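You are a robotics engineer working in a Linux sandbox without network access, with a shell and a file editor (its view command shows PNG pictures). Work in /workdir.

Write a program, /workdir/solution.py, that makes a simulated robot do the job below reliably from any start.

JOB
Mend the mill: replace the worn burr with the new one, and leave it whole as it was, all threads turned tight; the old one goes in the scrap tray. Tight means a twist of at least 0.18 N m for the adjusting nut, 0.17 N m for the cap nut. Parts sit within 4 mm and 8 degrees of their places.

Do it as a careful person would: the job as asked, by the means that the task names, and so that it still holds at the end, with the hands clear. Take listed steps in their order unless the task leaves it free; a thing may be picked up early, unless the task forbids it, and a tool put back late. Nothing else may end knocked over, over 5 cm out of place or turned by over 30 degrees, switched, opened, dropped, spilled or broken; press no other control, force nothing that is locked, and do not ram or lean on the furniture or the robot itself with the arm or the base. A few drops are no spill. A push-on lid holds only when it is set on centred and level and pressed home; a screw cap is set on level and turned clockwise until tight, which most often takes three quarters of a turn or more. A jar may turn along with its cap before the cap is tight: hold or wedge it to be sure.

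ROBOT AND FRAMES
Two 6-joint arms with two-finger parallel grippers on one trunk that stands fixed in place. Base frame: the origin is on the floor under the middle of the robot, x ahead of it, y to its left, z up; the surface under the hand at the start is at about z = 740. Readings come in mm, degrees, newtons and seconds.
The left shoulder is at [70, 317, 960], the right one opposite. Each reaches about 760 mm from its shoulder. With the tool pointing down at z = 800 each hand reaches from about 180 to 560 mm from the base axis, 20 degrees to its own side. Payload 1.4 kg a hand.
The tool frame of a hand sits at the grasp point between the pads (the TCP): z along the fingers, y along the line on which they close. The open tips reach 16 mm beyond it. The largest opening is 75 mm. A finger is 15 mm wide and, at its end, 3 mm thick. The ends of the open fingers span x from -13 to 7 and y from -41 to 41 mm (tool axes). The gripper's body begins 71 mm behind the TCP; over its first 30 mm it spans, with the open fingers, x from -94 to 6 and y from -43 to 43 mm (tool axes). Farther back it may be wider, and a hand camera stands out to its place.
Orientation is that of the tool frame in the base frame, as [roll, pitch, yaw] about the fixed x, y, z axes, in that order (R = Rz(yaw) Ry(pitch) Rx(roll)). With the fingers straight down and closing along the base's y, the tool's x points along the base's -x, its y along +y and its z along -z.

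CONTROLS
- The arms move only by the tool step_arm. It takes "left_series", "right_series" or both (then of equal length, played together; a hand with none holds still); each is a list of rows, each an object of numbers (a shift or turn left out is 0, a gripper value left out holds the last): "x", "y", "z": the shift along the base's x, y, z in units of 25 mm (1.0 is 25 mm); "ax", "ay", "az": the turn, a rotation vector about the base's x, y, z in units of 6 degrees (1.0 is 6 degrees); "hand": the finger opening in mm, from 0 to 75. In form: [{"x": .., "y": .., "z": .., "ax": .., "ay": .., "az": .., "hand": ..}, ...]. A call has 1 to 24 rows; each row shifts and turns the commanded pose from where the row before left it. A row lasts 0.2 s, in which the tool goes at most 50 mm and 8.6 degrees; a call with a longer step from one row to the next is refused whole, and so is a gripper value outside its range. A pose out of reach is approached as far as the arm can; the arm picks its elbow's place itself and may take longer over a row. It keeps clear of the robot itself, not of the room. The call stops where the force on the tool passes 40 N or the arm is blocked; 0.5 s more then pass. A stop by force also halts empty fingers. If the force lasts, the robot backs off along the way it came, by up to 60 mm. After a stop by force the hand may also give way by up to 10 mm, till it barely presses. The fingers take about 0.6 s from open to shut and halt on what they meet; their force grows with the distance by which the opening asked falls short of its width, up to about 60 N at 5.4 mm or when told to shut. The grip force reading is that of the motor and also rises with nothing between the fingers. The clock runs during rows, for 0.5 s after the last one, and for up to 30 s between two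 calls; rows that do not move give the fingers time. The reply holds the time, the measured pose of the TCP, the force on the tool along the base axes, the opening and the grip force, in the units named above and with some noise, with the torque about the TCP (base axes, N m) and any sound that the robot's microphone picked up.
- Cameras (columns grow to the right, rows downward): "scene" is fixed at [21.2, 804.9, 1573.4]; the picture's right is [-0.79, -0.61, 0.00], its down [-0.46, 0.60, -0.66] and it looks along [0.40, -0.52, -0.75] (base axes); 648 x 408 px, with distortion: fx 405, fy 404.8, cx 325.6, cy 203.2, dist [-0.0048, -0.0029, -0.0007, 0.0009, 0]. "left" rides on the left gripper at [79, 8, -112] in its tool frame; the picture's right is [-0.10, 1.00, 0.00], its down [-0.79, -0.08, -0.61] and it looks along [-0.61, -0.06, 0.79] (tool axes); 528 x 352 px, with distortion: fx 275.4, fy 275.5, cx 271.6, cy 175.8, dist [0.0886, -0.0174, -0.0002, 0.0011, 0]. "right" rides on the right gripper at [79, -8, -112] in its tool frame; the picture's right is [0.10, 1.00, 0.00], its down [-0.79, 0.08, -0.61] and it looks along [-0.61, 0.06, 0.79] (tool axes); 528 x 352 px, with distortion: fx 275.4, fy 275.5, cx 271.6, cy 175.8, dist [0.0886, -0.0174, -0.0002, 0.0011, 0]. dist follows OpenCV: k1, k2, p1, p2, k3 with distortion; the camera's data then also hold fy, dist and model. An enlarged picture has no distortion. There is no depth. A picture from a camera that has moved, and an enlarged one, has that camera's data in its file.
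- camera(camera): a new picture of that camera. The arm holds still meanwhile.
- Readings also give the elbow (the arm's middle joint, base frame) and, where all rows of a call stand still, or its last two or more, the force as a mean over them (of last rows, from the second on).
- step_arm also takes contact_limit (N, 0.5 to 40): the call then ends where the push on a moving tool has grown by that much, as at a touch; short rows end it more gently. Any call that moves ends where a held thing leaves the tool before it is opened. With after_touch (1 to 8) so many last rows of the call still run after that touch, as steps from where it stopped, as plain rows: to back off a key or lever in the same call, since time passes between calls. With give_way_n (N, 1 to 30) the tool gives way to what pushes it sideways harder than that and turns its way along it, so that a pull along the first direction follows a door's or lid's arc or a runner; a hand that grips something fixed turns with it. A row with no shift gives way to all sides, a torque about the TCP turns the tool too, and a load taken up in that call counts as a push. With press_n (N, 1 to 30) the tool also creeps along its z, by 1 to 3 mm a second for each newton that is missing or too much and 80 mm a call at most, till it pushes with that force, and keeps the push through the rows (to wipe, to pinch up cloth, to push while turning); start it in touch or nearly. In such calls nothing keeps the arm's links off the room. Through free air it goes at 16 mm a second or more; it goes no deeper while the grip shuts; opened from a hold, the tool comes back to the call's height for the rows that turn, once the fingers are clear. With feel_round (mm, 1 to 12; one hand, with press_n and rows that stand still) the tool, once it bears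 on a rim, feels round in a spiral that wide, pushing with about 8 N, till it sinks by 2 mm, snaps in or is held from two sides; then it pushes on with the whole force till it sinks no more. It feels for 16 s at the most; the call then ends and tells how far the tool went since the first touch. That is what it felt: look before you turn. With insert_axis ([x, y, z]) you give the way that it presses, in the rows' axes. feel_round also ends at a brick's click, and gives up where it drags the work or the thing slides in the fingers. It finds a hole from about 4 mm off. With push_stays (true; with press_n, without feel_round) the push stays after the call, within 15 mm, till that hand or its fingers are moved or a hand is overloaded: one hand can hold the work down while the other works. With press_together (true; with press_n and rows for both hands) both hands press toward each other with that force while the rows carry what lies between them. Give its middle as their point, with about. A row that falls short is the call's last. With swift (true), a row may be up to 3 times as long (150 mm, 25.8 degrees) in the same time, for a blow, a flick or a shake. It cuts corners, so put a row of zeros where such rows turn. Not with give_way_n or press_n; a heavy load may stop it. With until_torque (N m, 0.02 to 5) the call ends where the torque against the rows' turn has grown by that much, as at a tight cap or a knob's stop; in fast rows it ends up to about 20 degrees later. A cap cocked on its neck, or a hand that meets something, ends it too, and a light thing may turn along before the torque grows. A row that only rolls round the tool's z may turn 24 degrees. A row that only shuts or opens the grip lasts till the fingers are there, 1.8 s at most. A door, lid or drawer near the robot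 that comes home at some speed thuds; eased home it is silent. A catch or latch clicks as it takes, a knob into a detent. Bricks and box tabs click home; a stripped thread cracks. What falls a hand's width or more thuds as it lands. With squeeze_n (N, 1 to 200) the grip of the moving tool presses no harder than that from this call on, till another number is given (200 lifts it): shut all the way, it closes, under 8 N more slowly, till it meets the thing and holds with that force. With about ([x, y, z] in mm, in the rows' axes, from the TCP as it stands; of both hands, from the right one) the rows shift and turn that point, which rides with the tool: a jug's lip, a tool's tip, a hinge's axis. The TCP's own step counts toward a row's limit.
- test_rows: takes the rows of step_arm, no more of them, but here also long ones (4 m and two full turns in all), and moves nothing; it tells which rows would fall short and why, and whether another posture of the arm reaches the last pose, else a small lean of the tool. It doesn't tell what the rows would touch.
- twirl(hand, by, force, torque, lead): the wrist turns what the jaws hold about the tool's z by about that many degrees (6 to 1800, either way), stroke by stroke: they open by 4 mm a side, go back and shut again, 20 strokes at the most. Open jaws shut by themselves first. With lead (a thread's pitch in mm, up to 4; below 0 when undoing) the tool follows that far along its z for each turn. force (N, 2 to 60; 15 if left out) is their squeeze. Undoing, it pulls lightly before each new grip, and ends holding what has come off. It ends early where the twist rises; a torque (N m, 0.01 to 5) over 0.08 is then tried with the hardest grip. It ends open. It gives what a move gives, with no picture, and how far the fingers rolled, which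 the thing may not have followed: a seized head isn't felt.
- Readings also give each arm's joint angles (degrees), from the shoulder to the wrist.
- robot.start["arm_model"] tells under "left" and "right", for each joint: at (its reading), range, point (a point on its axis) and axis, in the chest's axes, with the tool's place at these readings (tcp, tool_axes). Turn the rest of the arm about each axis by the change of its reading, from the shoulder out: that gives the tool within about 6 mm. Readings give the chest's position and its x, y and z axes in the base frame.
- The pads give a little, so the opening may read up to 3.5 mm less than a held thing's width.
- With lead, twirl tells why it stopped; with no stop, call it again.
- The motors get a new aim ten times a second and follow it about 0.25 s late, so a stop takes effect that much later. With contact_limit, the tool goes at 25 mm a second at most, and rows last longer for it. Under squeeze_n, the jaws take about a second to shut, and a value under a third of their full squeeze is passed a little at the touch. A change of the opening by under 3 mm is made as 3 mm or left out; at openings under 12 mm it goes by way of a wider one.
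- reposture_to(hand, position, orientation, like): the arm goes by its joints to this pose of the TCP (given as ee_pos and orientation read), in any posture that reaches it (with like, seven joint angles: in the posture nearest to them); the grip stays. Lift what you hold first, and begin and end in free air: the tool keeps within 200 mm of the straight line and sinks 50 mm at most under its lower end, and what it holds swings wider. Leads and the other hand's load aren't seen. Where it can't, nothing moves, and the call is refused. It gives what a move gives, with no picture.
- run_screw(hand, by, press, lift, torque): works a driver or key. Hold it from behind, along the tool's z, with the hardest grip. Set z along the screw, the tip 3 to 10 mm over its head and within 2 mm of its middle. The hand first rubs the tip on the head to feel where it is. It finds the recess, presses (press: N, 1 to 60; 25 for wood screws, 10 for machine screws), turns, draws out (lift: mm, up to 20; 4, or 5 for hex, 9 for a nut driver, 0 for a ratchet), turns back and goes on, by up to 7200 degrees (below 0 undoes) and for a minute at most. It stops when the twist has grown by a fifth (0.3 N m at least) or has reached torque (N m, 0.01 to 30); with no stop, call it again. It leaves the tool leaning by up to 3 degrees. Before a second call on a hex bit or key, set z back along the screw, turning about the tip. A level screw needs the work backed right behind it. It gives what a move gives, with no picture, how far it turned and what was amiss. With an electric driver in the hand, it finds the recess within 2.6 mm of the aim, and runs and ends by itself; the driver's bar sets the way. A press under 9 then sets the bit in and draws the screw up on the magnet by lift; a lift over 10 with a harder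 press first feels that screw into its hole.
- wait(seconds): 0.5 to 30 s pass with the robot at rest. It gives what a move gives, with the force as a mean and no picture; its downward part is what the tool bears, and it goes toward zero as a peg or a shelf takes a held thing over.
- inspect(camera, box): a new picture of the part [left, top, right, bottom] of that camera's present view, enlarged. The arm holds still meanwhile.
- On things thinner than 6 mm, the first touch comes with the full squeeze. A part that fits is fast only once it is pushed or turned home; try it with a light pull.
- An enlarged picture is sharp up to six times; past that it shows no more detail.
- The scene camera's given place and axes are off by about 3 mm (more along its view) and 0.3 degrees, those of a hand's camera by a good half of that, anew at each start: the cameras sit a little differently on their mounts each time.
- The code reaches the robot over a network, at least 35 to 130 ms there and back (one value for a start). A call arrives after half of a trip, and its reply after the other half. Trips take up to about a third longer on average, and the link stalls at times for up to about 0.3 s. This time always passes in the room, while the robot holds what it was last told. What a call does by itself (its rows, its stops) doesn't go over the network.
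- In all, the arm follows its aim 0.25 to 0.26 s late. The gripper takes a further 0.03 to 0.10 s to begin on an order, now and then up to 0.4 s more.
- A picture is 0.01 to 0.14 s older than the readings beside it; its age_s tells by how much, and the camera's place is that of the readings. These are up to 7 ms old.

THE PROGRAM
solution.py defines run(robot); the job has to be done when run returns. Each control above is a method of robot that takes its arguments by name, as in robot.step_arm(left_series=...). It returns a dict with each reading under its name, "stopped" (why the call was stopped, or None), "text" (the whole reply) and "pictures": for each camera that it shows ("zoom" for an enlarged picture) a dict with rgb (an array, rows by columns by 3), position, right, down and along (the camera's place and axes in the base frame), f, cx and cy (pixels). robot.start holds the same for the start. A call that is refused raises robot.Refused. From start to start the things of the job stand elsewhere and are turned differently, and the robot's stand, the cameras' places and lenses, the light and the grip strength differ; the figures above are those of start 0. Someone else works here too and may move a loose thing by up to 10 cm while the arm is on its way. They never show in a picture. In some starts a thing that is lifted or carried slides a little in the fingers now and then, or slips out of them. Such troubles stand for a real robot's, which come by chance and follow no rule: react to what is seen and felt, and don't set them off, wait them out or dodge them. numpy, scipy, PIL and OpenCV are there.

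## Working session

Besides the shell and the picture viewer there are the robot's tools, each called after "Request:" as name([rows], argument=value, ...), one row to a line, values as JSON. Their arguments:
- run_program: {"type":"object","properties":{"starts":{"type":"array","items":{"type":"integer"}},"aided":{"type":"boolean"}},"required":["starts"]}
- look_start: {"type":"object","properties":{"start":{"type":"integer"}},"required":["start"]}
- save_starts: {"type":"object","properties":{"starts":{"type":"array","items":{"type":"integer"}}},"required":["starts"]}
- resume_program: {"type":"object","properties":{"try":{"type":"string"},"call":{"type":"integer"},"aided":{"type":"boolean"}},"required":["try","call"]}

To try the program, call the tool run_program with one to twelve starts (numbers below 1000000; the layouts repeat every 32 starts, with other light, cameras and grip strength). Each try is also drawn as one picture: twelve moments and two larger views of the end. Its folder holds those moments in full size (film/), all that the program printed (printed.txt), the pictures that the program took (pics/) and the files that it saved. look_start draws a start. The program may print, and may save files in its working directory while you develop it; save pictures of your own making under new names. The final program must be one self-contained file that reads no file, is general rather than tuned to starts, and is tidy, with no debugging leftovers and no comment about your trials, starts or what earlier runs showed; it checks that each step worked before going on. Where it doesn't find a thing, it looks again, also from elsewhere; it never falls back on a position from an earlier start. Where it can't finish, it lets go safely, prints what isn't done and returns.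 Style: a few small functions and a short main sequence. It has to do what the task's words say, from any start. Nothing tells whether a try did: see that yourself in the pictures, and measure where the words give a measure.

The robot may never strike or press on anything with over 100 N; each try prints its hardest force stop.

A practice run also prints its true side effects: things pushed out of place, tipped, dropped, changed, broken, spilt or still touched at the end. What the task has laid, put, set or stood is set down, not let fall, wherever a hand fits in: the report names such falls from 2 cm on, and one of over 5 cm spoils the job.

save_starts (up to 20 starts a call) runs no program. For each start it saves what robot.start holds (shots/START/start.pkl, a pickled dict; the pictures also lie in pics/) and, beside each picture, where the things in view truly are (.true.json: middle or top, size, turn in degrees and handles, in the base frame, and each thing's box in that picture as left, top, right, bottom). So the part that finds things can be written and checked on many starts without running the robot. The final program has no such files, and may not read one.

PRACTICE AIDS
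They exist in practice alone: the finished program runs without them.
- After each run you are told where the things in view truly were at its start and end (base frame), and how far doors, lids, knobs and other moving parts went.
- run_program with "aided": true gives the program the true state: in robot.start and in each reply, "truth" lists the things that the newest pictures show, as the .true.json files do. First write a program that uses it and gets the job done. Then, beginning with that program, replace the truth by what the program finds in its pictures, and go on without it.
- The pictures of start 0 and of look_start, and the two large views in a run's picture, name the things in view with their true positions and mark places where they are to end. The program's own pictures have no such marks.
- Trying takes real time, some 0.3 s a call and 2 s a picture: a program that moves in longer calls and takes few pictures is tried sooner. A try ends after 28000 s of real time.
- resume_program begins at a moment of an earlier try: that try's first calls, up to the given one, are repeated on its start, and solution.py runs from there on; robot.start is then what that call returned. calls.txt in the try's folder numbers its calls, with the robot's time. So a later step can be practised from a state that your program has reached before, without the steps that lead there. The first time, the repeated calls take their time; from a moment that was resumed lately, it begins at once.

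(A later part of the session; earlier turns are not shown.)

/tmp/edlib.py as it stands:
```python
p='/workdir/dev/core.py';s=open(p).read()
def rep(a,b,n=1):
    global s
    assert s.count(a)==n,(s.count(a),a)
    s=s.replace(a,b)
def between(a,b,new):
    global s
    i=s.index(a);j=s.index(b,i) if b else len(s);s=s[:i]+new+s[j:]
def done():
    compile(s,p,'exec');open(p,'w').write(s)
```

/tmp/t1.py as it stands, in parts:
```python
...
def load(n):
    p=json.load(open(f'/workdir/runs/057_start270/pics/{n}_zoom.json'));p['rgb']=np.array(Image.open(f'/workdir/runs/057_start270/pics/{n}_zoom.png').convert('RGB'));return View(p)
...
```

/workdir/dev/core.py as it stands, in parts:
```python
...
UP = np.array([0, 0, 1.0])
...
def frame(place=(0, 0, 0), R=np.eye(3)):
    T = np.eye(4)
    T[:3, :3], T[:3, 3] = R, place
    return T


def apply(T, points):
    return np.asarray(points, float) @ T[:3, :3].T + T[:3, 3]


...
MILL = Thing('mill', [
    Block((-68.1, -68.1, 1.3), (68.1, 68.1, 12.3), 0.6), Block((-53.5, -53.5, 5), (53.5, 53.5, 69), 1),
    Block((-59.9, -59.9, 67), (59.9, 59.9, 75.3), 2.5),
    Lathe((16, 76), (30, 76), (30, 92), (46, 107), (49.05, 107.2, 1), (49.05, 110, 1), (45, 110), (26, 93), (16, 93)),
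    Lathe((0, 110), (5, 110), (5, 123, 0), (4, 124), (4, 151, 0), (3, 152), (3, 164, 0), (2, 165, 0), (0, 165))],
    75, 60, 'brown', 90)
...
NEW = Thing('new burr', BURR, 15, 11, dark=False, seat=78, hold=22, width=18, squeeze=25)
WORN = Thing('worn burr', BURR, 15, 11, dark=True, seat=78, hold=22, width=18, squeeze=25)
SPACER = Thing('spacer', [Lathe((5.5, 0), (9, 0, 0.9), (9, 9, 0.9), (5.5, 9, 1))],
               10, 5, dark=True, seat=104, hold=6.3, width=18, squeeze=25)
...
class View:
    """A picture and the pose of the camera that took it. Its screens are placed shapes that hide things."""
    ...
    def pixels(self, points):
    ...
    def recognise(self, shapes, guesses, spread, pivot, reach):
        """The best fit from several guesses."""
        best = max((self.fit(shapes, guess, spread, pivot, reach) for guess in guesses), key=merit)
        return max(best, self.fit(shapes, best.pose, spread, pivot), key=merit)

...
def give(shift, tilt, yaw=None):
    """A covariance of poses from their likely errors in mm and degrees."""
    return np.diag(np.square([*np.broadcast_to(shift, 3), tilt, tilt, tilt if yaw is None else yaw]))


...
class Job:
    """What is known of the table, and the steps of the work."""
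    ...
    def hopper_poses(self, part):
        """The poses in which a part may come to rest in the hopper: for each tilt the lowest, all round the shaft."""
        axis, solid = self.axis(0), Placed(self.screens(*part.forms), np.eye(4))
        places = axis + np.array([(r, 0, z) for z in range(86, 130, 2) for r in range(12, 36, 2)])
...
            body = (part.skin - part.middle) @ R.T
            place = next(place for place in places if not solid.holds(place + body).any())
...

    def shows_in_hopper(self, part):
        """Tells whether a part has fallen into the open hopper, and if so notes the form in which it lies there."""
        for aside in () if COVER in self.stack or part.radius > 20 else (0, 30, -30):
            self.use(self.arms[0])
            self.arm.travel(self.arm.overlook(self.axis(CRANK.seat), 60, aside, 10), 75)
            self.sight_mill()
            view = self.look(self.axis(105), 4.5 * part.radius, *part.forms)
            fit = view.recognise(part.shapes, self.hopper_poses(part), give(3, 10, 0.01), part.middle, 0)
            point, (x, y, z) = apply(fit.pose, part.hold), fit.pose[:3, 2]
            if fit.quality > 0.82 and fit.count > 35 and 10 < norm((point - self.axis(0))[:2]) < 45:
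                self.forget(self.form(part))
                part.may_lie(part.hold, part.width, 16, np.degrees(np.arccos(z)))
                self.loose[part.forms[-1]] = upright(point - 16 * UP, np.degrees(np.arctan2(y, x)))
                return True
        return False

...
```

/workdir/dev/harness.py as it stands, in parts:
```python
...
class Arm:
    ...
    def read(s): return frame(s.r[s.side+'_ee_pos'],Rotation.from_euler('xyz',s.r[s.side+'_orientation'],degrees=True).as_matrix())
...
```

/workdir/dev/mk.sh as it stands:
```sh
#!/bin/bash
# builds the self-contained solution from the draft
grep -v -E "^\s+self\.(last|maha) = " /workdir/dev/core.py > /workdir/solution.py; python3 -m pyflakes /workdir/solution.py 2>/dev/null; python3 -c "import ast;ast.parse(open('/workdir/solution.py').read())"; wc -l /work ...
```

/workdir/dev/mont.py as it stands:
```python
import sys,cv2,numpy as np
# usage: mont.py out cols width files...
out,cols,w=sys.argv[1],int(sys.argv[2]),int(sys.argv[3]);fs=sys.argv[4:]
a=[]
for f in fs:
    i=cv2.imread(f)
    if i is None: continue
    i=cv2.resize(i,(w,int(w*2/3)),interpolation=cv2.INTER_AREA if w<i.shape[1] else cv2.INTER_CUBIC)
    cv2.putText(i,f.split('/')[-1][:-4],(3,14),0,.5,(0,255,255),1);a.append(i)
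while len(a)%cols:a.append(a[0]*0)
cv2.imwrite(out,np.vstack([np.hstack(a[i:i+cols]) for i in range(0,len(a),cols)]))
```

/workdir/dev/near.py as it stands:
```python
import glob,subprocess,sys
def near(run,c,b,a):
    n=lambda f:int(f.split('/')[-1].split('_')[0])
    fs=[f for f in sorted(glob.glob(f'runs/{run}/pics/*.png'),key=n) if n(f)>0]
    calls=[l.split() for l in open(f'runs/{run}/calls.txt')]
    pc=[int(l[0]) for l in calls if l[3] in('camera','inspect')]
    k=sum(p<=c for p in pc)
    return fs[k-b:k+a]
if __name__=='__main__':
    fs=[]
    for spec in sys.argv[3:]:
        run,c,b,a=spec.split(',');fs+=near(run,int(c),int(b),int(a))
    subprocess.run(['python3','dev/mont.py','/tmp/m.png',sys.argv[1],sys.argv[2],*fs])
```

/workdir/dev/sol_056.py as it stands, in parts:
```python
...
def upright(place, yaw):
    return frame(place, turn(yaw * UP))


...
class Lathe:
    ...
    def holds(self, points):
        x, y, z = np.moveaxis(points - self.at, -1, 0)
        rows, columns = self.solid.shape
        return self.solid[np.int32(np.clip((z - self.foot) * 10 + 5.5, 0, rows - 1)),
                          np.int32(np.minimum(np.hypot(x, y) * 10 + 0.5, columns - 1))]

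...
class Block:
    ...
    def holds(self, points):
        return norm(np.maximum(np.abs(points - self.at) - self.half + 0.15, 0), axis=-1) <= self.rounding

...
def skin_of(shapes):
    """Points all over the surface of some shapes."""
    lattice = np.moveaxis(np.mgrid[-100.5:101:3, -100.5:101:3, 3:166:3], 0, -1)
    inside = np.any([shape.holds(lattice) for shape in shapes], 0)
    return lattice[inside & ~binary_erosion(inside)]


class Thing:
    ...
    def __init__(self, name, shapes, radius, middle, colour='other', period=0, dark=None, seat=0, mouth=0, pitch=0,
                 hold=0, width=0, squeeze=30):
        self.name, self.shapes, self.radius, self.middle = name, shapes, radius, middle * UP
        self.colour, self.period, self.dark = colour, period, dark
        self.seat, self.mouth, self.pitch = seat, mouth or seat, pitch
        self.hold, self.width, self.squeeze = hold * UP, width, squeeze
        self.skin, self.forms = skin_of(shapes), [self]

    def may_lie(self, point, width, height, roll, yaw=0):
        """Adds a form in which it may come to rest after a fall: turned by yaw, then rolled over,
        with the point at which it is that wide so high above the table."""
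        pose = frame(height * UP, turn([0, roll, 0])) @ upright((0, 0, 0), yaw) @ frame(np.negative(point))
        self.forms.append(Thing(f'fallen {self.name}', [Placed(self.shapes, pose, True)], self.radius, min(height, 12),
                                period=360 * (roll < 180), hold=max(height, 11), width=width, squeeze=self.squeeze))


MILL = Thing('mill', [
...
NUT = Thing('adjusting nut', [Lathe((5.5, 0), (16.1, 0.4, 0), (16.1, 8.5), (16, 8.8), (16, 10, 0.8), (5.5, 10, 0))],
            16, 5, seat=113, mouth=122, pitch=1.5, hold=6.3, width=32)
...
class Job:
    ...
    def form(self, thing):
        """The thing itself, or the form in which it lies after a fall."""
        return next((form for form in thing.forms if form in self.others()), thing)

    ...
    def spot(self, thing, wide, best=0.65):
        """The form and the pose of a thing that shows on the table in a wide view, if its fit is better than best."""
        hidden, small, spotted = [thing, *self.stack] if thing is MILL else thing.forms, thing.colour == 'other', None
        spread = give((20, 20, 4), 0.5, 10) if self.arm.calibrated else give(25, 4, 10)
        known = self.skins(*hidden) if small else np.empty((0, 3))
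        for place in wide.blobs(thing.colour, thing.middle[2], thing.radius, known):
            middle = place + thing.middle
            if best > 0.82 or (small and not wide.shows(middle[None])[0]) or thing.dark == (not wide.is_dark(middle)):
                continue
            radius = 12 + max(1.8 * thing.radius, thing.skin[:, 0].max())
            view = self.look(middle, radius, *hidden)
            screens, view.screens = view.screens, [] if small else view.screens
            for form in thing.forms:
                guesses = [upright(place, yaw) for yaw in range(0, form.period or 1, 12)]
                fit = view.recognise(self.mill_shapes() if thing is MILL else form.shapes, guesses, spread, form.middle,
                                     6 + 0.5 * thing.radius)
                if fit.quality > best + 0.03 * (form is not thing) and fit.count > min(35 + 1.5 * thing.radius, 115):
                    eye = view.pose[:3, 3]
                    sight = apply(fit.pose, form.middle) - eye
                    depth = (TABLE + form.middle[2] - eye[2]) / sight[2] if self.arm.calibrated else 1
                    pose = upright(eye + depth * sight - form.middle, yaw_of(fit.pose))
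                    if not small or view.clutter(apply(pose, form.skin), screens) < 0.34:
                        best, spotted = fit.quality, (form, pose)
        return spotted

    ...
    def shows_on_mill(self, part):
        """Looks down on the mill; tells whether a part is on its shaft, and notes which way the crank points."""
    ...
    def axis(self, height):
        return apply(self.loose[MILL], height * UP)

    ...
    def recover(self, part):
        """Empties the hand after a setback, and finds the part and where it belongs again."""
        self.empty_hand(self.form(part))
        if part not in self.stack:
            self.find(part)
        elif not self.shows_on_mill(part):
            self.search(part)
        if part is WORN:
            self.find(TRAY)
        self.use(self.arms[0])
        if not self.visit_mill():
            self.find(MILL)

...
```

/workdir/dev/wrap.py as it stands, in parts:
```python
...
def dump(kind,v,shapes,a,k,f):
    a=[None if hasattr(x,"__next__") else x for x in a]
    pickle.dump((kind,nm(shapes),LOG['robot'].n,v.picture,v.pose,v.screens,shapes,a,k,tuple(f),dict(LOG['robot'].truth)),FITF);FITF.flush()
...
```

```bash
cd /workdir; cat > /tmp/t3.py <<'EOF'
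import sys,json,time,pickle;sys.path.insert(0,'/workdir/dev')
import core,tools;from core import *
def small(p,k):
    q=dict(p);q['rgb']=cv2.resize(p['rgb'],None,fx=k,fy=k,interpolation=cv2.INTER_AREA);q['f']=p['f']*k;q['cx']=(p['cx']+.5)*k-.5;q['cy']=(p['cy']+.5)*k-.5;return q
part={'s':SPACER,'b':NEW}[sys.argv[1]]
for run,ns in (('059_start270',(559,564)),('059_start257',(549,554)),('059_start265',(741,)),('060_start257',(647,))):
    f=open(f'/workdir/runs/{run}/fits.pkl','rb');R=[]
    try:
        while 1:
            r=pickle.load(f)
            if r[0]=='recognise' and r[7][0] is None and r[2] in ns: R.append(r)
    except EOFError: pass
    for kind,nm,n,pic,pose,screens,shapes,a,k,fit,truth in R:
        M=[s for s in screens if len(s.shapes)==5][0].pose
        j=Job.__new__(Job);j.loose={MILL:M};j.held={};j.stack={WORN:frame(78*UP)}
        v=View(small(pic,42/4.5/part.radius));v.pose,v.screens=pose,screens
        f1=v.recognise(part.shapes,j.hopper_poses(part),give(3,10,.01),part.middle,0)
        print(part.name,run,n,'q %.2f %d'%(f1.quality,f1.count),(apply(f1.pose,part.hold)-M[:3,3]).round(),'%.0f'%np.degrees(np.arccos(f1.pose[2,2])),flush=True)
EOF
export OMP_NUM_THREADS=1 OPENBLAS_NUM_THREADS=1; python3 /tmp/t3.py s > /tmp/a.txt & python3 /tmp/t3.py b > /tmp/b.txt; wait; cat /tmp/a.txt /tmp/b.txt; python3 dev/mont.py /tmp/m.png 4 380 runs/060_start257/v0647*spacer.jpg runs/060_start257/v0652*spacer.jpg runs/060_start257/v0657*spacer.jpg runs/060_start265/v0631*spacer.jpg
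```

```text
spacer 059_start270 559 q 0.68 44 [-8. 11. 97.] 48
spacer 059_start270 564 q 0.71 45 [  9. -10.  99.] 53
spacer 059_start257 549 q 0.69 41 [ 11.  -7. 100.] 52
spacer 059_start257 554 q 0.75 46 [ 11.   7. 100.] 52
spacer 059_start265 741 q 0.65 47 [ -6. -18.  95.] 129
spacer 060_start257 647 q 0.87 55 [  6. -16. 101.] 70
new burr 059_start270 559 q 0.73 55 [-12.  10.  99.] 172
new burr 059_start270 564 q 0.64 75 [ -3.  -0. 113.] 86
new burr 059_start257 549 q 0.73 69 [ -5.  -3. 115.] 13
new burr 059_start257 554 q 0.74 69 [ -5.   4. 114.] 11
new burr 059_start265 741 q 0.84 41 [ -3.  -4. 111.] 7
new burr 060_start257 647 q 0.63 58 [ -9.   1. 124.] 44
```

View /tmp/m.png

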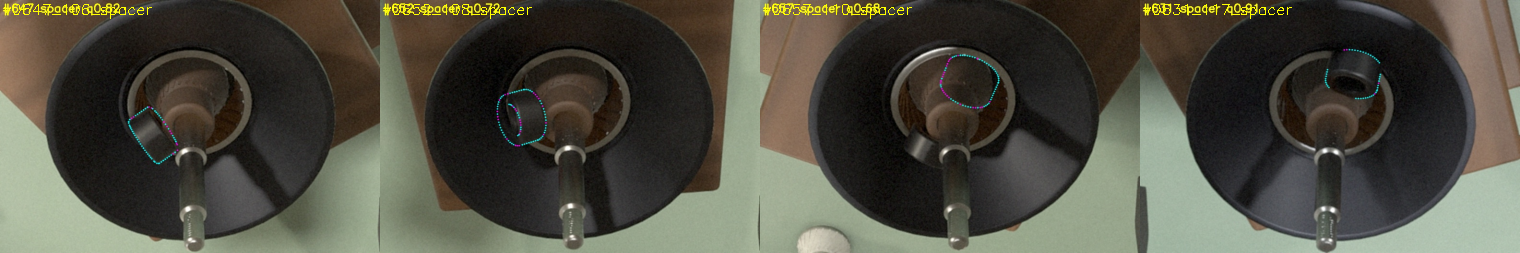

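```bash
cd /workdir; python3 - <<'EOF'
exec(open('/tmp/edlib.py').read())
rep("fit.quality > 0.82 and fit.count > 35 and","fit.quality > 0.79 and fit.count > 35 and")
rep("""        elif not self.shows_on_mill(part):
""","""        elif not (self.shows_on_mill(part) or self.shows_in_hopper(part)):
""")
rep("""        self.skin, self.forms = skin_of(shapes), [self]
""","""        self.skin, self.forms = skin_of(shapes), [self]
        self.propped = False  # whether this form needs the hopper's wall to lean on
""")
rep("""                                period=360 * (roll < 180), hold=max(height, 11), width=width, squeeze=self.squeeze))
""","""                                period=360 * (roll < 180), hold=max(height, 11), width=width, squeeze=self.squeeze))
        return self.forms[-1]
""")
rep("""                part.may_lie(part.hold, part.width, 16, np.degrees(np.arccos(z)))
                self.loose[part.forms[-1]] = upright(point - 16 * UP, np.degrees(np.arctan2(y, x)))
""","""                form = part.may_lie(part.hold, part.width, 16, np.degrees(np.arctan2(np.hypot(x, y), z)))
                form.propped, self.loose[form] = True, upright(point - form.hold, np.degrees(np.arctan2(y, x)))
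""")
rep("""            for form in thing.forms:
                guesses""","""            for form in (form for form in thing.forms if not form.propped):
                guesses""")
rep("""            place = next(place for place in places if not solid.holds(place + body).any())
""","""            place = next((place for place in places if not solid.holds(place + body).any()), places[-1])
""")
done()
EOF
bash dev/mk.sh; awk 'length>120' solution.py; diff dev/sol_056.py solution.py; python3 - <<'EOF'
import sys;sys.path.insert(0,'/workdir')
from solution import *
j=Job.__new__(Job);j.loose={MILL:upright((427,182,740),-64)};j.held={}
for part,st in ((NUT,(WORN,SPACER,NUT)),(SPACER,(NEW,)),(WORN,(WORN,)),(NEW,())):
    j.stack={p: frame(p.seat * UP) for p in st}
    P=list(j.hopper_poses(part));print(part.name,len(P),[(apply(p,part.middle)-j.axis(0))[::2].round().astype(int).tolist() for p in P[::24]])
f=NUT.may_lie(NUT.hold,32,16,151.);print(f.hold,f.period,f.propped)
EOF
```

```text
1454 /workdir/solution.py
242a243
>         self.propped = False  # whether this form needs the hopper's wall to lean on
249a251
>         return self.forms[-1]
724,725c726
<     def note(self, thing, pose, where):
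<         """Keeps a thing's pose among the loose, the stacked or the held."""
---
>     def forget(self, thing):
727a729,732
> 
>     def note(self, thing, pose, where):
>         """Keeps a thing's pose among the loose, the stacked or the held."""
>         self.forget(thing)
792c797
<             for form in thing.forms:
---
>             for form in (form for form in thing.forms if not form.propped):
834a840,864
>     def hopper_poses(self, part):
>         """The poses in which a part may come to rest in the hopper: for each tilt the lowest, all round the shaft."""
>         axis, solid = self.axis(0), Placed(self.screens(*part.forms), np.eye(4))
>         places = axis + np.array([(r, 0, z) for z in range(86, 130, 2) for r in range(12, 36, 2)])
>         for R in (turn([0, roll, 0]) for roll in range(0, 360, 30)):
>             body = (part.skin - part.middle) @ R.T
>             place = next((place for place in places if not solid.holds(place + body).any()), places[-1])
>             yield from (turned(frame(place, R) @ frame(-part.middle), by, axis) for by in range(0, 360, 15))
> 
>     def shows_in_hopper(self, part):
>         """Tells whether a part has fallen into the open hopper, and if so notes the form in which it lies there."""
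>         for aside in () if COVER in self.stack or part.radius > 20 else (0, 30, -30):
>             self.use(self.arms[0])
>             self.arm.travel(self.arm.overlook(self.axis(CRANK.seat), 60, aside, 10), 75)
>             self.sight_mill()
>             view = self.look(self.axis(105), 4.5 * part.radius, *part.forms)
>             fit = view.recognise(part.shapes, self.hopper_poses(part), give(3, 10, 0.01), part.middle, 0)
>             point, (x, y, z) = apply(fit.pose, part.hold), fit.pose[:3, 2]
>             if fit.quality > 0.79 and fit.count > 35 and 10 < norm((point - self.axis(0))[:2]) < 45:
>                 self.forget(self.form(part))
>                 form = part.may_lie(part.hold, part.width, 16, np.degrees(np.arctan2(np.hypot(x, y), z)))
>                 form.propped, self.loose[form] = True, upright(point - form.hold, np.degrees(np.arctan2(y, x)))
>                 return True
>         return False
> 
836,837c866,867
<         """Looks for a thing from above where it was last, then from one lookout after another: first for a clear
<         sight of it, then for any. Tells whether it showed."""
---
>         """Looks for a thing from above where it was last, from one lookout after another, and in the hopper:
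>         first for a clear sight of it, then for any. Tells whether it showed."""
841,844c871,878
<         for least, (arm, pose) in product((0.73, 0.6), [(self.arm, self.arm.overlook(last, 70, 0, 5)), *lookouts]):
<             self.use(arm)
<             arm.travel(pose, 0)
<             if not self.scan([thing], least):
---
>         lookouts.insert(0, (self.arm, self.arm.overlook(last, 70, 0, 5)))
>         for least in (0.73, 0.6):
>             for arm, pose in lookouts:
>                 self.use(arm)
>                 arm.travel(pose, 0)
>                 if not self.scan([thing], least):
>                     return True
>             if self.shows_in_hopper(thing):
935c969
<         return norm((pose - self.loose[MILL])[:2, 3]) < 30
---
>         return norm((pose - self.loose[MILL])[:2, 3]) < 45
938c972
<         return 30 <= norm((pose - self.loose[MILL])[:2, 3]) < 130
---
>         return 45 <= norm((pose - self.loose[MILL])[:2, 3]) < 130
1067c1101
<         if on_mill:
---
>         if self.on_mill(source):
1316c1350
<         elif not self.shows_on_mill(part):
---
>         elif not (self.shows_on_mill(part) or self.shows_in_hopper(part)):
adjusting nut 288 [[24, 106], [20, 108], [16, 106], [12, 108], [18, 108], [22, 102], [24, 108], [20, 110], [16, 108], [14, 108], [20, 106], [24, 100]]
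spacer 288 [[18, 96], [18, 100], [12, 100], [34, 86], [16, 98], [18, 96], [18, 94], [16, 98], [12, 100], [34, 86], [16, 98], [16, 98]]
worn burr 288 [[14, 104], [16, 108], [20, 110], [14, 102], [12, 106], [16, 108], [20, 108], [14, 104], [12, 102], [18, 108], [14, 106], [18, 104]]
new burr 288 [[14, 104], [16, 108], [20, 110], [14, 102], [12, 106], [16, 108], [20, 108], [14, 104], [12, 102], [18, 108], [14, 106], [18, 104]]
[ 0.  0. 16.] 360 False
```

```bash
cd /workdir; python3 - <<'EOF'
exec(open('/tmp/edlib.py').read())
rep("for r in range(12, 36, 2)])","for r in range(12, min(z - 68, 36), 2)])")
done()
EOF
bash dev/mk.sh; awk 'length>120' solution.py; python3 - <<'EOF'
import sys;sys.path.insert(0,'/workdir')
from solution import *
j=Job.__new__(Job);j.loose={MILL:upright((427,182,740),-64)};j.held={}
for part,st in ((NUT,(WORN,SPACER,NUT)),(SPACER,(NEW,)),(NEW,())):
    j.stack={p: frame(p.seat * UP) for p in st}
    P=list(j.hopper_poses(part));print(part.name,len(P),[(apply(p,part.middle)-j.axis(0))[::2].round().astype(int).tolist() for p in P[::24]])
EOF
cp solution.py dev/sol_061.py; grep -n -E "open\(|import |truth|/workdir" solution.py
```

```text
1454 /workdir/solution.py
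adjusting nut 288 [[24, 106], [20, 108], [16, 106], [12, 108], [18, 108], [22, 102], [24, 108], [20, 110], [16, 108], [14, 108], [20, 106], [24, 100]]
spacer 288 [[18, 96], [18, 100], [12, 100], [14, 98], [16, 98], [18, 96], [18, 94], [16, 98], [12, 100], [12, 98], [16, 98], [16, 98]]
new burr 288 [[14, 104], [16, 108], [20, 110], [14, 102], [12, 106], [16, 108], [20, 108], [14, 104], [12, 102], [18, 108], [14, 106], [18, 104]]
7:from collections import namedtuple
8:from itertools import product
10:import cv2
11:import numpy as np
12:from numpy.linalg import inv, norm
13:from scipy.ndimage import binary_erosion, distance_transform_edt
14:from scipy.spatial import cKDTree
15:from scipy.spatial.transform import Rotation
```

Request:
run_program(starts=[272,273,274,275,276,277,278,279,280,281,282,283])

```text
start 272: the program ran to its end; ended at 1818 s after 1306 calls; force stops 0; side effects: none; picture: runs/061_start272/film.png
truly, at the start (base frame, mm): coffee mill middle [399.0, 109.0, 822.0], turned -148.0 degrees; grounds drawer middle [390.0, 123.0, 772.0], turned -148.0 degrees; burr middle [221.0, 36.0, 753.0], turned -25.0 degrees; copper hopper cover middle [399.0, 109.0, 865.0], turned -148.0 degrees; crank handle middle [361.0, 86.0, 901.0], turned -148.0 degrees; cap nut middle [399.0, 109.0, 903.0], turned -148.0 degrees; scrap top [440.0, -110.0, 744.0], turned -90.0 degrees; scrap tray middle [440.0, -110.0, 751.0], turned -90.0 degrees; leaflet middle [694.0, 295.0, 873.0], turned -96.0 degrees
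truly, at the end (base frame, mm): coffee mill middle [399.0, 109.0, 822.0], turned -148.0 degrees; grounds drawer middle [391.0, 123.0, 772.0], turned -148.0 degrees; spacer sleeve middle [399.0, 109.0, 848.0], turned -90.0 degrees; copper hopper cover middle [399.0, 109.0, 865.0], turned -150.0 degrees; crank handle middle [361.0, 87.0, 901.0], turned -149.0 degrees; cap nut middle [399.0, 109.0, 903.0], turned 151.0 degrees; worn burr middle [445.0, -110.0, 757.0], turned -158.0 degrees; scrap top [441.0, -111.0, 744.0], turned -90.0 degrees
Another go: the spacer is not where it should be.

start 273: the program ran to its end; ended at 1994 s after 1431 calls; force stops 0; side effects: none; picture: runs/061_start273/film.png
truly, at the start (base frame, mm): coffee mill middle [532.0, 166.0, 822.0], turned -106.0 degrees; grounds drawer middle [517.0, 171.0, 772.0], turned -106.0 degrees; burr middle [448.0, -80.0, 753.0], turned 49.0 degrees; copper hopper cover middle [532.0, 166.0, 865.0], turned -106.0 degrees; crank handle middle [520.0, 123.0, 901.0], turned -107.0 degrees; cap nut middle [532.0, 166.0, 903.0], turned -106.0 degrees; scrap tray middle [614.0, -93.0, 751.0], turned 169.0 degrees
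truly, at the end (base frame, mm): coffee mill middle [532.0, 166.0, 822.0], turned -106.0 degrees; grounds drawer middle [517.0, 171.0, 772.0], turned -106.0 degrees; copper hopper cover middle [533.0, 166.0, 865.0], turned -106.0 degrees; crank handle middle [519.0, 124.0, 901.0], turned -107.0 degrees; cap nut middle [532.0, 166.0, 903.0], turned -16.0 degrees; worn burr middle [619.0, -110.0, 757.0], turned -143.0 degrees; scrap top [614.0, -93.0, 744.0], turned 169.0 degrees

start 274: the program ran to its end; ended at 1770 s after 1285 calls; force stops 0; side effects: none; picture: runs/061_start274/film.png
truly, at the start (base frame, mm): coffee mill middle [359.0, 217.0, 822.0], turned -105.0 degrees; grounds drawer middle [344.0, 221.0, 772.0], turned -105.0 degrees; burr middle [524.0, 118.0, 753.0], turned 64.0 degrees; copper hopper cover middle [359.0, 217.0, 865.0], turned -105.0 degrees; crank handle middle [348.0, 174.0, 901.0], turned -105.0 degrees; cap nut middle [359.0, 217.0, 903.0], turned -105.0 degrees; scrap top [494.0, 3.0, 744.0], turned 72.0 degrees; leaflet middle [687.0, 137.0, 873.0], turned -91.0 degrees; scrap tray middle [494.0, 3.0, 751.0], turned 72.0 degrees
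truly, at the end (base frame, mm): coffee mill middle [359.0, 217.0, 822.0], turned -105.0 degrees; grounds drawer middle [344.0, 221.0, 772.0], turned -105.0 degrees; burr middle [359.0, 217.0, 831.0], turned 7.0 degrees; copper hopper cover middle [359.0, 217.0, 865.0], turned -105.0 degrees; crank handle middle [346.0, 174.0, 901.0], turned -107.0 degrees; cap nut middle [359.0, 217.0, 903.0], turned -104.0 degrees; worn burr middle [492.0, 3.0, 757.0], turned -124.0 degrees; scrap top [494.0, 3.0, 744.0], turned 71.0 degrees
Another go: stopped in row 4 (left hand): the held thing left the tool; the commanded pose is now the measured one.

start 275: the program ran to its end; ended at 1792 s after 1285 calls; force stops 0; side effects: none; picture: runs/061_start275/film.png
truly, at the start (base frame, mm): coffee mill middle [464.0, 142.0, 822.0], turned -62.0 degrees; grounds drawer middle [450.0, 134.0, 772.0], turned -62.0 degrees; burr middle [314.0, 214.0, 753.0], turned 62.0 degrees; copper hopper cover middle [464.0, 142.0, 865.0], turned -62.0 degrees; crank handle middle [485.0, 102.0, 901.0], turned -62.0 degrees; cap nut middle [464.0, 142.0, 903.0], turned -62.0 degrees; scrap top [382.0, -78.0, 744.0], turned 178.0 degrees; scrap tray middle [382.0, -78.0, 751.0], turned 178.0 degrees; leaflet middle [693.0, 108.0, 873.0], turned -88.0 degrees
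truly, at the end (base frame, mm): coffee mill middle [464.0, 142.0, 822.0], turned -62.0 degrees; grounds drawer middle [450.0, 134.0, 772.0], turned -62.0 degrees; copper hopper cover middle [464.0, 141.0, 865.0], turned -65.0 degrees; crank handle middle [484.0, 102.0, 901.0], turned -63.0 degrees; cap nut middle [464.0, 142.0, 903.0], turned 31.0 degrees; worn burr middle [381.0, -75.0, 757.0], turned -91.0 degrees

start 276: the program ran to its end; ended at 1898 s after 1386 calls; force stops 0; side effects: none; picture: runs/061_start276/film.png
truly, at the start (base frame, mm): coffee mill middle [394.0, -79.0, 822.0], turned -136.0 degrees; grounds drawer middle [383.0, -67.0, 772.0], turned -136.0 degrees; burr middle [467.0, -195.0, 753.0], turned -112.0 degrees; copper hopper cover middle [394.0, -79.0, 865.0], turned -136.0 degrees; crank handle middle [362.0, -110.0, 901.0], turned -136.0 degrees; cap nut middle [394.0, -79.0, 903.0], turned -136.0 degrees; scrap top [262.0, -303.0, 744.0], turned -63.0 degrees; scrap tray middle [262.0, -303.0, 751.0], turned -63.0 degrees; leaflet middle [644.0, -315.0, 873.0], turned -126.0 degrees
truly, at the end (base frame, mm): coffee mill middle [394.0, -79.0, 822.0], turned -137.0 degrees; grounds drawer middle [383.0, -67.0, 772.0], turned -137.0 degrees; copper hopper cover middle [394.0, -79.0, 865.0], turned -135.0 degrees; crank handle middle [362.0, -109.0, 901.0], turned -137.0 degrees; cap nut middle [394.0, -79.0, 903.0], turned 163.0 degrees; worn burr middle [264.0, -303.0, 757.0], turned -169.0 degrees; scrap top [262.0, -303.0, 744.0], turned -62.0 degrees; scrap tray middle [262.0, -303.0, 751.0], turned -62.0 degrees
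Another go: the adjusting nut cannot be aimed at the shaft.

start 277: the program ran to its end; ended at 1948 s after 1362 calls; force stops 0; side effects: none; picture: runs/061_start277/film.png
truly, at the start (base frame, mm): coffee mill middle [420.0, 212.0, 822.0], turned -98.0 degrees; grounds drawer middle [404.0, 214.0, 772.0], turned -98.0 degrees; burr middle [489.0, 54.0, 753.0], turned -160.0 degrees; copper hopper cover middle [420.0, 212.0, 865.0], turned -98.0 degrees; crank handle middle [414.0, 168.0, 901.0], turned -98.0 degrees; cap nut middle [420.0, 212.0, 903.0], turned -98.0 degrees; scrap top [460.0, -170.0, 744.0], turned -95.0 degrees; scrap tray middle [460.0, -170.0, 751.0], turned -95.0 degrees; leaflet middle [693.0, 112.0, 873.0], turned -80.0 degrees
truly, at the end (base frame, mm): coffee mill middle [420.0, 212.0, 822.0], turned -98.0 degrees; grounds drawer middle [404.0, 214.0, 772.0], turned -98.0 degrees; copper hopper cover middle [420.0, 211.0, 865.0], turned -98.0 degrees; crank handle middle [413.0, 167.0, 901.0], turned -99.0 degrees; cap nut middle [420.0, 212.0, 903.0], turned -3.0 degrees; worn burr middle [468.0, -169.0, 757.0], turned -167.0 degrees; scrap top [460.0, -170.0, 744.0], turned -95.0 degrees

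start 278: the program ran to its end; ended at 2078 s after 1548 calls; force stops 0; side effects: none; picture: runs/061_start278/film.png
truly, at the start (base frame, mm): coffee mill middle [451.0, 75.0, 822.0], turned -52.0 degrees; grounds drawer middle [438.0, 65.0, 772.0], turned -52.0 degrees; burr middle [594.0, -1.0, 753.0], turned -152.0 degrees; copper hopper cover middle [451.0, 75.0, 865.0], turned -52.0 degrees; crank handle middle [478.0, 39.0, 901.0], turned -53.0 degrees; cap nut middle [451.0, 75.0, 903.0], turned -52.0 degrees; scrap top [494.0, -174.0, 744.0], turned 165.0 degrees; scrap tray middle [494.0, -174.0, 751.0], turned 165.0 degrees
truly, at the end (base frame, mm): coffee mill middle [451.0, 75.0, 822.0], turned -53.0 degrees; grounds drawer middle [438.0, 65.0, 772.0], turned -53.0 degrees; copper hopper cover middle [451.0, 74.0, 865.0], turned -50.0 degrees; crank handle middle [476.0, 38.0, 901.0], turned -55.0 degrees; cap nut middle [451.0, 75.0, 903.0], turned 155.0 degrees; worn burr middle [497.0, -175.0, 757.0], turned -45.0 degrees; scrap top [495.0, -174.0, 744.0], turned 165.0 degrees

start 279: the program ran to its end; ended at 1992 s after 1384 calls; force stops 0; side effects: none; picture: runs/061_start279/film.png
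truly, at the start (base frame, mm): coffee mill middle [469.0, 211.0, 822.0], turned -173.0 degrees; grounds drawer middle [467.0, 227.0, 772.0], turned -173.0 degrees; burr middle [561.0, 58.0, 753.0], turned 17.0 degrees; copper hopper cover middle [469.0, 211.0, 865.0], turned -173.0 degrees; crank handle middle [425.0, 206.0, 901.0], turned -173.0 degrees; cap nut middle [469.0, 211.0, 903.0], turned -173.0 degrees; scrap top [540.0, -110.0, 744.0], turned -90.0 degrees; scrap tray middle [540.0, -110.0, 751.0], turned -90.0 degrees; leaflet middle [788.0, 105.0, 873.0], turned -79.0 degrees
truly, at the end (base frame, mm): coffee mill middle [469.0, 211.0, 822.0], turned -173.0 degrees; grounds drawer middle [467.0, 227.0, 772.0], turned -173.0 degrees; burr middle [469.0, 212.0, 831.0], turned 30.0 degrees; copper hopper cover middle [469.0, 211.0, 865.0], turned -176.0 degrees; crank handle middle [425.0, 208.0, 901.0], turned -175.0 degrees; cap nut middle [469.0, 211.0, 903.0], turned -11.0 degrees; worn burr middle [542.0, -117.0, 757.0], turned 117.0 degrees; scrap top [540.0, -110.0, 744.0], turned -90.0 degrees
Another go: stopped in row 1 (left hand): the held thing left the tool; the commanded pose is now the measured one.

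start 280: the program ran to its end; ended at 2287 s after 1923 calls; force stops 0; side effects: none; picture: runs/061_start280/film.png
truly, at the start (base frame, mm): coffee mill middle [388.0, 48.0, 822.0], turned -76.0 degrees; grounds drawer middle [372.0, 44.0, 772.0], turned -76.0 degrees; burr middle [549.0, 52.0, 753.0], turned -146.0 degrees; copper hopper cover middle [388.0, 48.0, 865.0], turned -76.0 degrees; crank handle middle [399.0, 5.0, 901.0], turned -76.0 degrees; cap nut middle [388.0, 48.0, 903.0], turned -76.0 degrees; scrap top [460.0, -141.0, 744.0], turned 94.0 degrees; scrap tray middle [460.0, -141.0, 751.0], turned 94.0 degrees
truly, at the end (base frame, mm): 
Another go: the adjusting nut is not where it should be.
Another go: stopped in row 5 (left hand): the held thing left the tool; the commanded pose is now the measured one.
Another go: the adjusting nut does not go on the shaft.
Another go: the adjusting nut does not go on the shaft.
Another go: the adjusting nut does not go on the shaft.
Another go: the adjusting nut does not go on the shaft.
Another go: the adjusting nut does not go on the shaft.
Another go: stopped in row 7 (left hand): the held thing left the tool; the commanded pose is now the measured one.
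Another go: the adjusting nut does not go on the shaft.
Stopped: the adjusting nut resists all goes. Not done: fit the adjusting nut, tighten the adjusting nut, fit the cover, fit the crank, point the crank, fit the cap nut, lock the cap nut

start 281: the program ran to its end; ended at 1867 s after 1423 calls; force stops 0; side effects: none; picture: runs/061_start281/film.png
truly, at the start (base frame, mm): coffee mill middle [477.0, 211.0, 822.0], turned -62.0 degrees; grounds drawer middle [463.0, 204.0, 772.0], turned -62.0 degrees; burr middle [521.0, -64.0, 753.0], turned 53.0 degrees; copper hopper cover middle [477.0, 211.0, 865.0], turned -62.0 degrees; crank handle middle [498.0, 172.0, 901.0], turned -62.0 degrees; cap nut middle [477.0, 211.0, 903.0], turned -62.0 degrees; scrap top [490.0, -210.0, 744.0], turned -90.0 degrees; scrap tray middle [490.0, -210.0, 751.0], turned -90.0 degrees; leaflet middle [780.0, 110.0, 873.0], turned -88.0 degrees
truly, at the end (base frame, mm): coffee mill middle [477.0, 211.0, 822.0], turned -62.0 degrees; grounds drawer middle [463.0, 204.0, 772.0], turned -62.0 degrees; copper hopper cover middle [477.0, 211.0, 865.0], turned -29.0 degrees; crank handle middle [499.0, 173.0, 901.0], turned -61.0 degrees; cap nut middle [477.0, 211.0, 903.0], turned 36.0 degrees
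Another go: stopped in row 7 (left hand): the held thing left the tool; the commanded pose is now the measured one.
Another go: the cover is not where it should be.

start 282: the program ran to its end; ended at 1819 s after 1289 calls; force stops 0; side effects: none; picture: runs/061_start282/film.png
truly, at the start (base frame, mm): coffee mill middle [442.0, 185.0, 822.0], turned -140.0 degrees; grounds drawer middle [431.0, 198.0, 772.0], turned -140.0 degrees; burr middle [307.0, 191.0, 753.0], turned 143.0 degrees; copper hopper cover middle [442.0, 185.0, 865.0], turned -140.0 degrees; crank handle middle [407.0, 157.0, 901.0], turned -140.0 degrees; cap nut middle [442.0, 185.0, 903.0], turned -140.0 degrees; scrap top [440.0, -60.0, 744.0], turned -90.0 degrees; scrap tray middle [440.0, -60.0, 751.0], turned -90.0 degrees; leaflet middle [696.0, 326.0, 873.0], turned -102.0 degrees
truly, at the end (base frame, mm): coffee mill middle [442.0, 185.0, 822.0], turned -140.0 degrees; grounds drawer middle [431.0, 198.0, 772.0], turned -140.0 degrees; copper hopper cover middle [442.0, 186.0, 865.0], turned -142.0 degrees; crank handle middle [407.0, 159.0, 901.0], turned -142.0 degrees; cap nut middle [442.0, 185.0, 903.0], turned -146.0 degrees; worn burr middle [440.0, -60.0, 757.0], turned -168.0 degrees; scrap top [440.0, -60.0, 744.0], turned -90.0 degrees

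start 283: the program ran to its end; ended at 1946 s after 1396 calls; force stops 0; side effects: none; picture: runs/061_start283/film.png
truly, at the start (base frame, mm): coffee mill middle [508.0, 143.0, 822.0], turned -139.0 degrees; grounds drawer middle [497.0, 155.0, 772.0], turned -139.0 degrees; burr middle [654.0, 50.0, 753.0], turned -84.0 degrees; copper hopper cover middle [508.0, 143.0, 865.0], turned -139.0 degrees; crank handle middle [474.0, 114.0, 901.0], turned -139.0 degrees; cap nut middle [508.0, 143.0, 903.0], turned -139.0 degrees; scrap top [640.0, -160.0, 744.0], turned -90.0 degrees; scrap tray middle [640.0, -160.0, 751.0], turned -90.0 degrees
truly, at the end (base frame, mm): coffee mill middle [508.0, 143.0, 822.0], turned -139.0 degrees; grounds drawer middle [497.0, 155.0, 772.0], turned -139.0 degrees; copper hopper cover middle [508.0, 143.0, 865.0], turned -132.0 degrees; crank handle middle [473.0, 116.0, 901.0], turned -141.0 degrees; cap nut middle [508.0, 143.0, 903.0], turned 46.0 degrees; worn burr middle [646.0, -162.0, 757.0], turned 168.0 degrees; scrap top [640.0, -160.0, 744.0], turned -90.0 degrees
```

```bash
cd /workdir; for s in 272 274 276 279 280 281; do echo == $s $(grep wait runs/061_start$s/calls.txt | tr '\n' ';'); done; set -- $(grep wait runs/061_start280/calls.txt | cut -d' ' -f1); python3 dev/near.py 5 300 057_start270,1,0,0 061_start280,$1,2,3 061_start280,$2,2,3 061_start280,$3,10,0
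```

```text
== 272 679 939.5 s wait;1302 1812.7 s wait;
== 274 604 848.0 s wait;1281 1765.2 s wait;
== 276 775 1027.0 s wait;1382 1893.1 s wait;
== 279 230 353.2 s wait;1380 1986.9 s wait;
== 280 812 1094.0 s wait;839 1128.6 s wait;1001 1295.0 s wait;1178 1482.5 s wait;1357 1673.5 s wait;1538 1864.5 s wait;1709 2048.7 s wait;1756 2103.8 s wait;1901 2260.5 s wait;
== 281 339 445.0 s wait;362 466.8 s wait;1419 1862.9 s wait;
```

View /tmp/m.png

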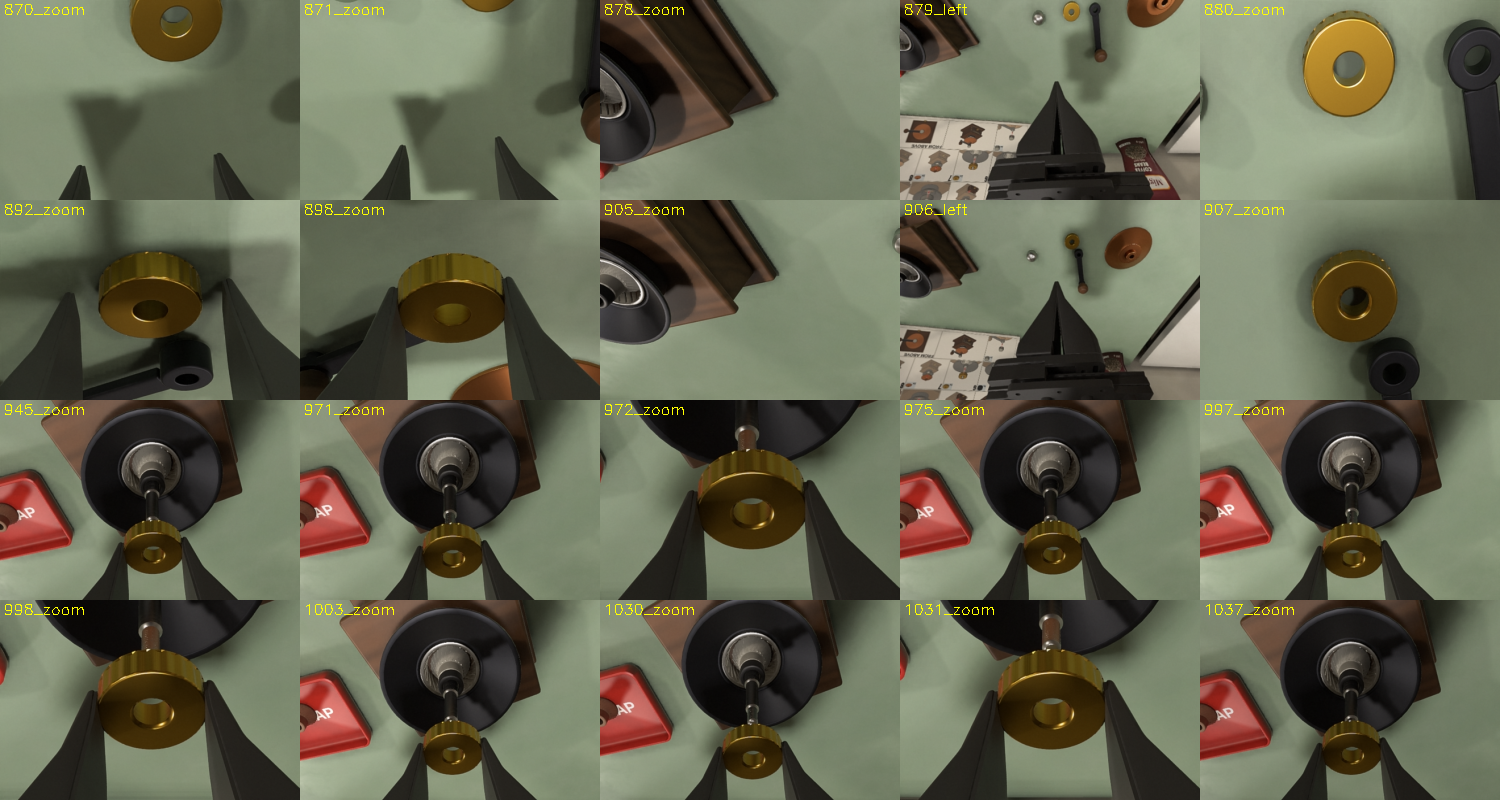

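```bash
cd /workdir; cat > /tmp/t4.py <<'EOF'
import sys,glob,pickle;sys.path.insert(0,'/workdir/dev')
import core;from core import *
out=[]
for run in sorted(glob.glob('/workdir/runs/0[3-6]*/fits.pkl'))[::-1]:
    if not any(k in run for k in('059','060','055_start244')): continue
    f=open(run,'rb')
    try:
        while 1:
            r=pickle.load(f)
            t=r[-1].get('adjusting nut')
            if r[0]=='recognise' and r[1] in('nut','nut1') and r[7][0] is not None and t and t['centre'][2]<760 and r[9][1]>0.7:
                out.append((run.split('/')[-2],)+r[1:10]+(t,))
    except EOFError: pass
pickle.dump(out,open('/tmp/nuts.pkl','wb'))
for o in out: print(o[0][:3]+o[0][-3:],o[1],o[2],'q%.2f'%o[9][1],o[9][2],o[-1]['tilt'],end=' | ')
ims=[]
def crop(o):
    v=View(o[3]);v.pose=o[4];c=v.pixels(apply(o[9][0],[0,0,8]));s=24*o[3]['f']/norm(o[9][0][:3,3]-v.pose[:3,3])
    im=cv2.warpAffine(o[3]['rgb'][:,:,::-1],np.array([[150/s,0,150-c[0]*150/s],[0,150/s,150-c[1]*150/s]]),(300,300),flags=cv2.INTER_CUBIC);im=(255*(im/255.)**.7).astype(np.uint8)
    cv2.putText(im,f"{o[0][-3:]} #{o[2]} tilt {o[-1]['tilt']}",(3,14),0,.5,(0,255,255),1);return im
S=[o for o in out if o[-1]['tilt']==180][:5]+[o for o in out if o[-1]['tilt']==0][::3][:3]+[o for o in out if o[-1]['tilt']==90][::5][:2]
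ims=[crop(o) for o in S]
while len(ims)%5: ims.append(ims[0]*0)
cv2.imwrite('/tmp/m.png',np.vstack([np.hstack(ims[i:i+5]) for i in range(0,len(ims),5)]))
EOF
python3 /tmp/t4.py
```

```text
060265 nut1 548 q0.98 172 90 | 060265 nut1 556 q0.98 158 90 | 060265 nut1 559 q0.98 213 90 | 060265 nut 590 q0.93 161 0 | 060257 nut1 560 q0.99 173 90 | 060257 nut1 564 q0.99 159 90 | 060257 nut1 567 q1.00 216 90 | 060257 nut 602 q0.94 165 0 | 059270 nut 575 q0.81 141 180 | 059270 nut1 578 q0.83 77 180 | 059270 nut 582 q0.78 130 180 | 059270 nut 585 q0.78 179 180 | 059270 nut 674 q0.95 164 0 | 059270 nut 678 q0.95 158 0 | 059270 nut 687 q0.95 217 0 | 059257 nut1 560 q1.00 170 90 | 059257 nut1 564 q0.97 156 90 | 059257 nut1 569 q0.94 204 90 | 059257 nut 619 q0.95 166 0 | 059257 nut 623 q0.96 159 0 | 059257 nut 626 q0.97 222 0 | 055244 nut 883 q0.98 201 0 | 
```

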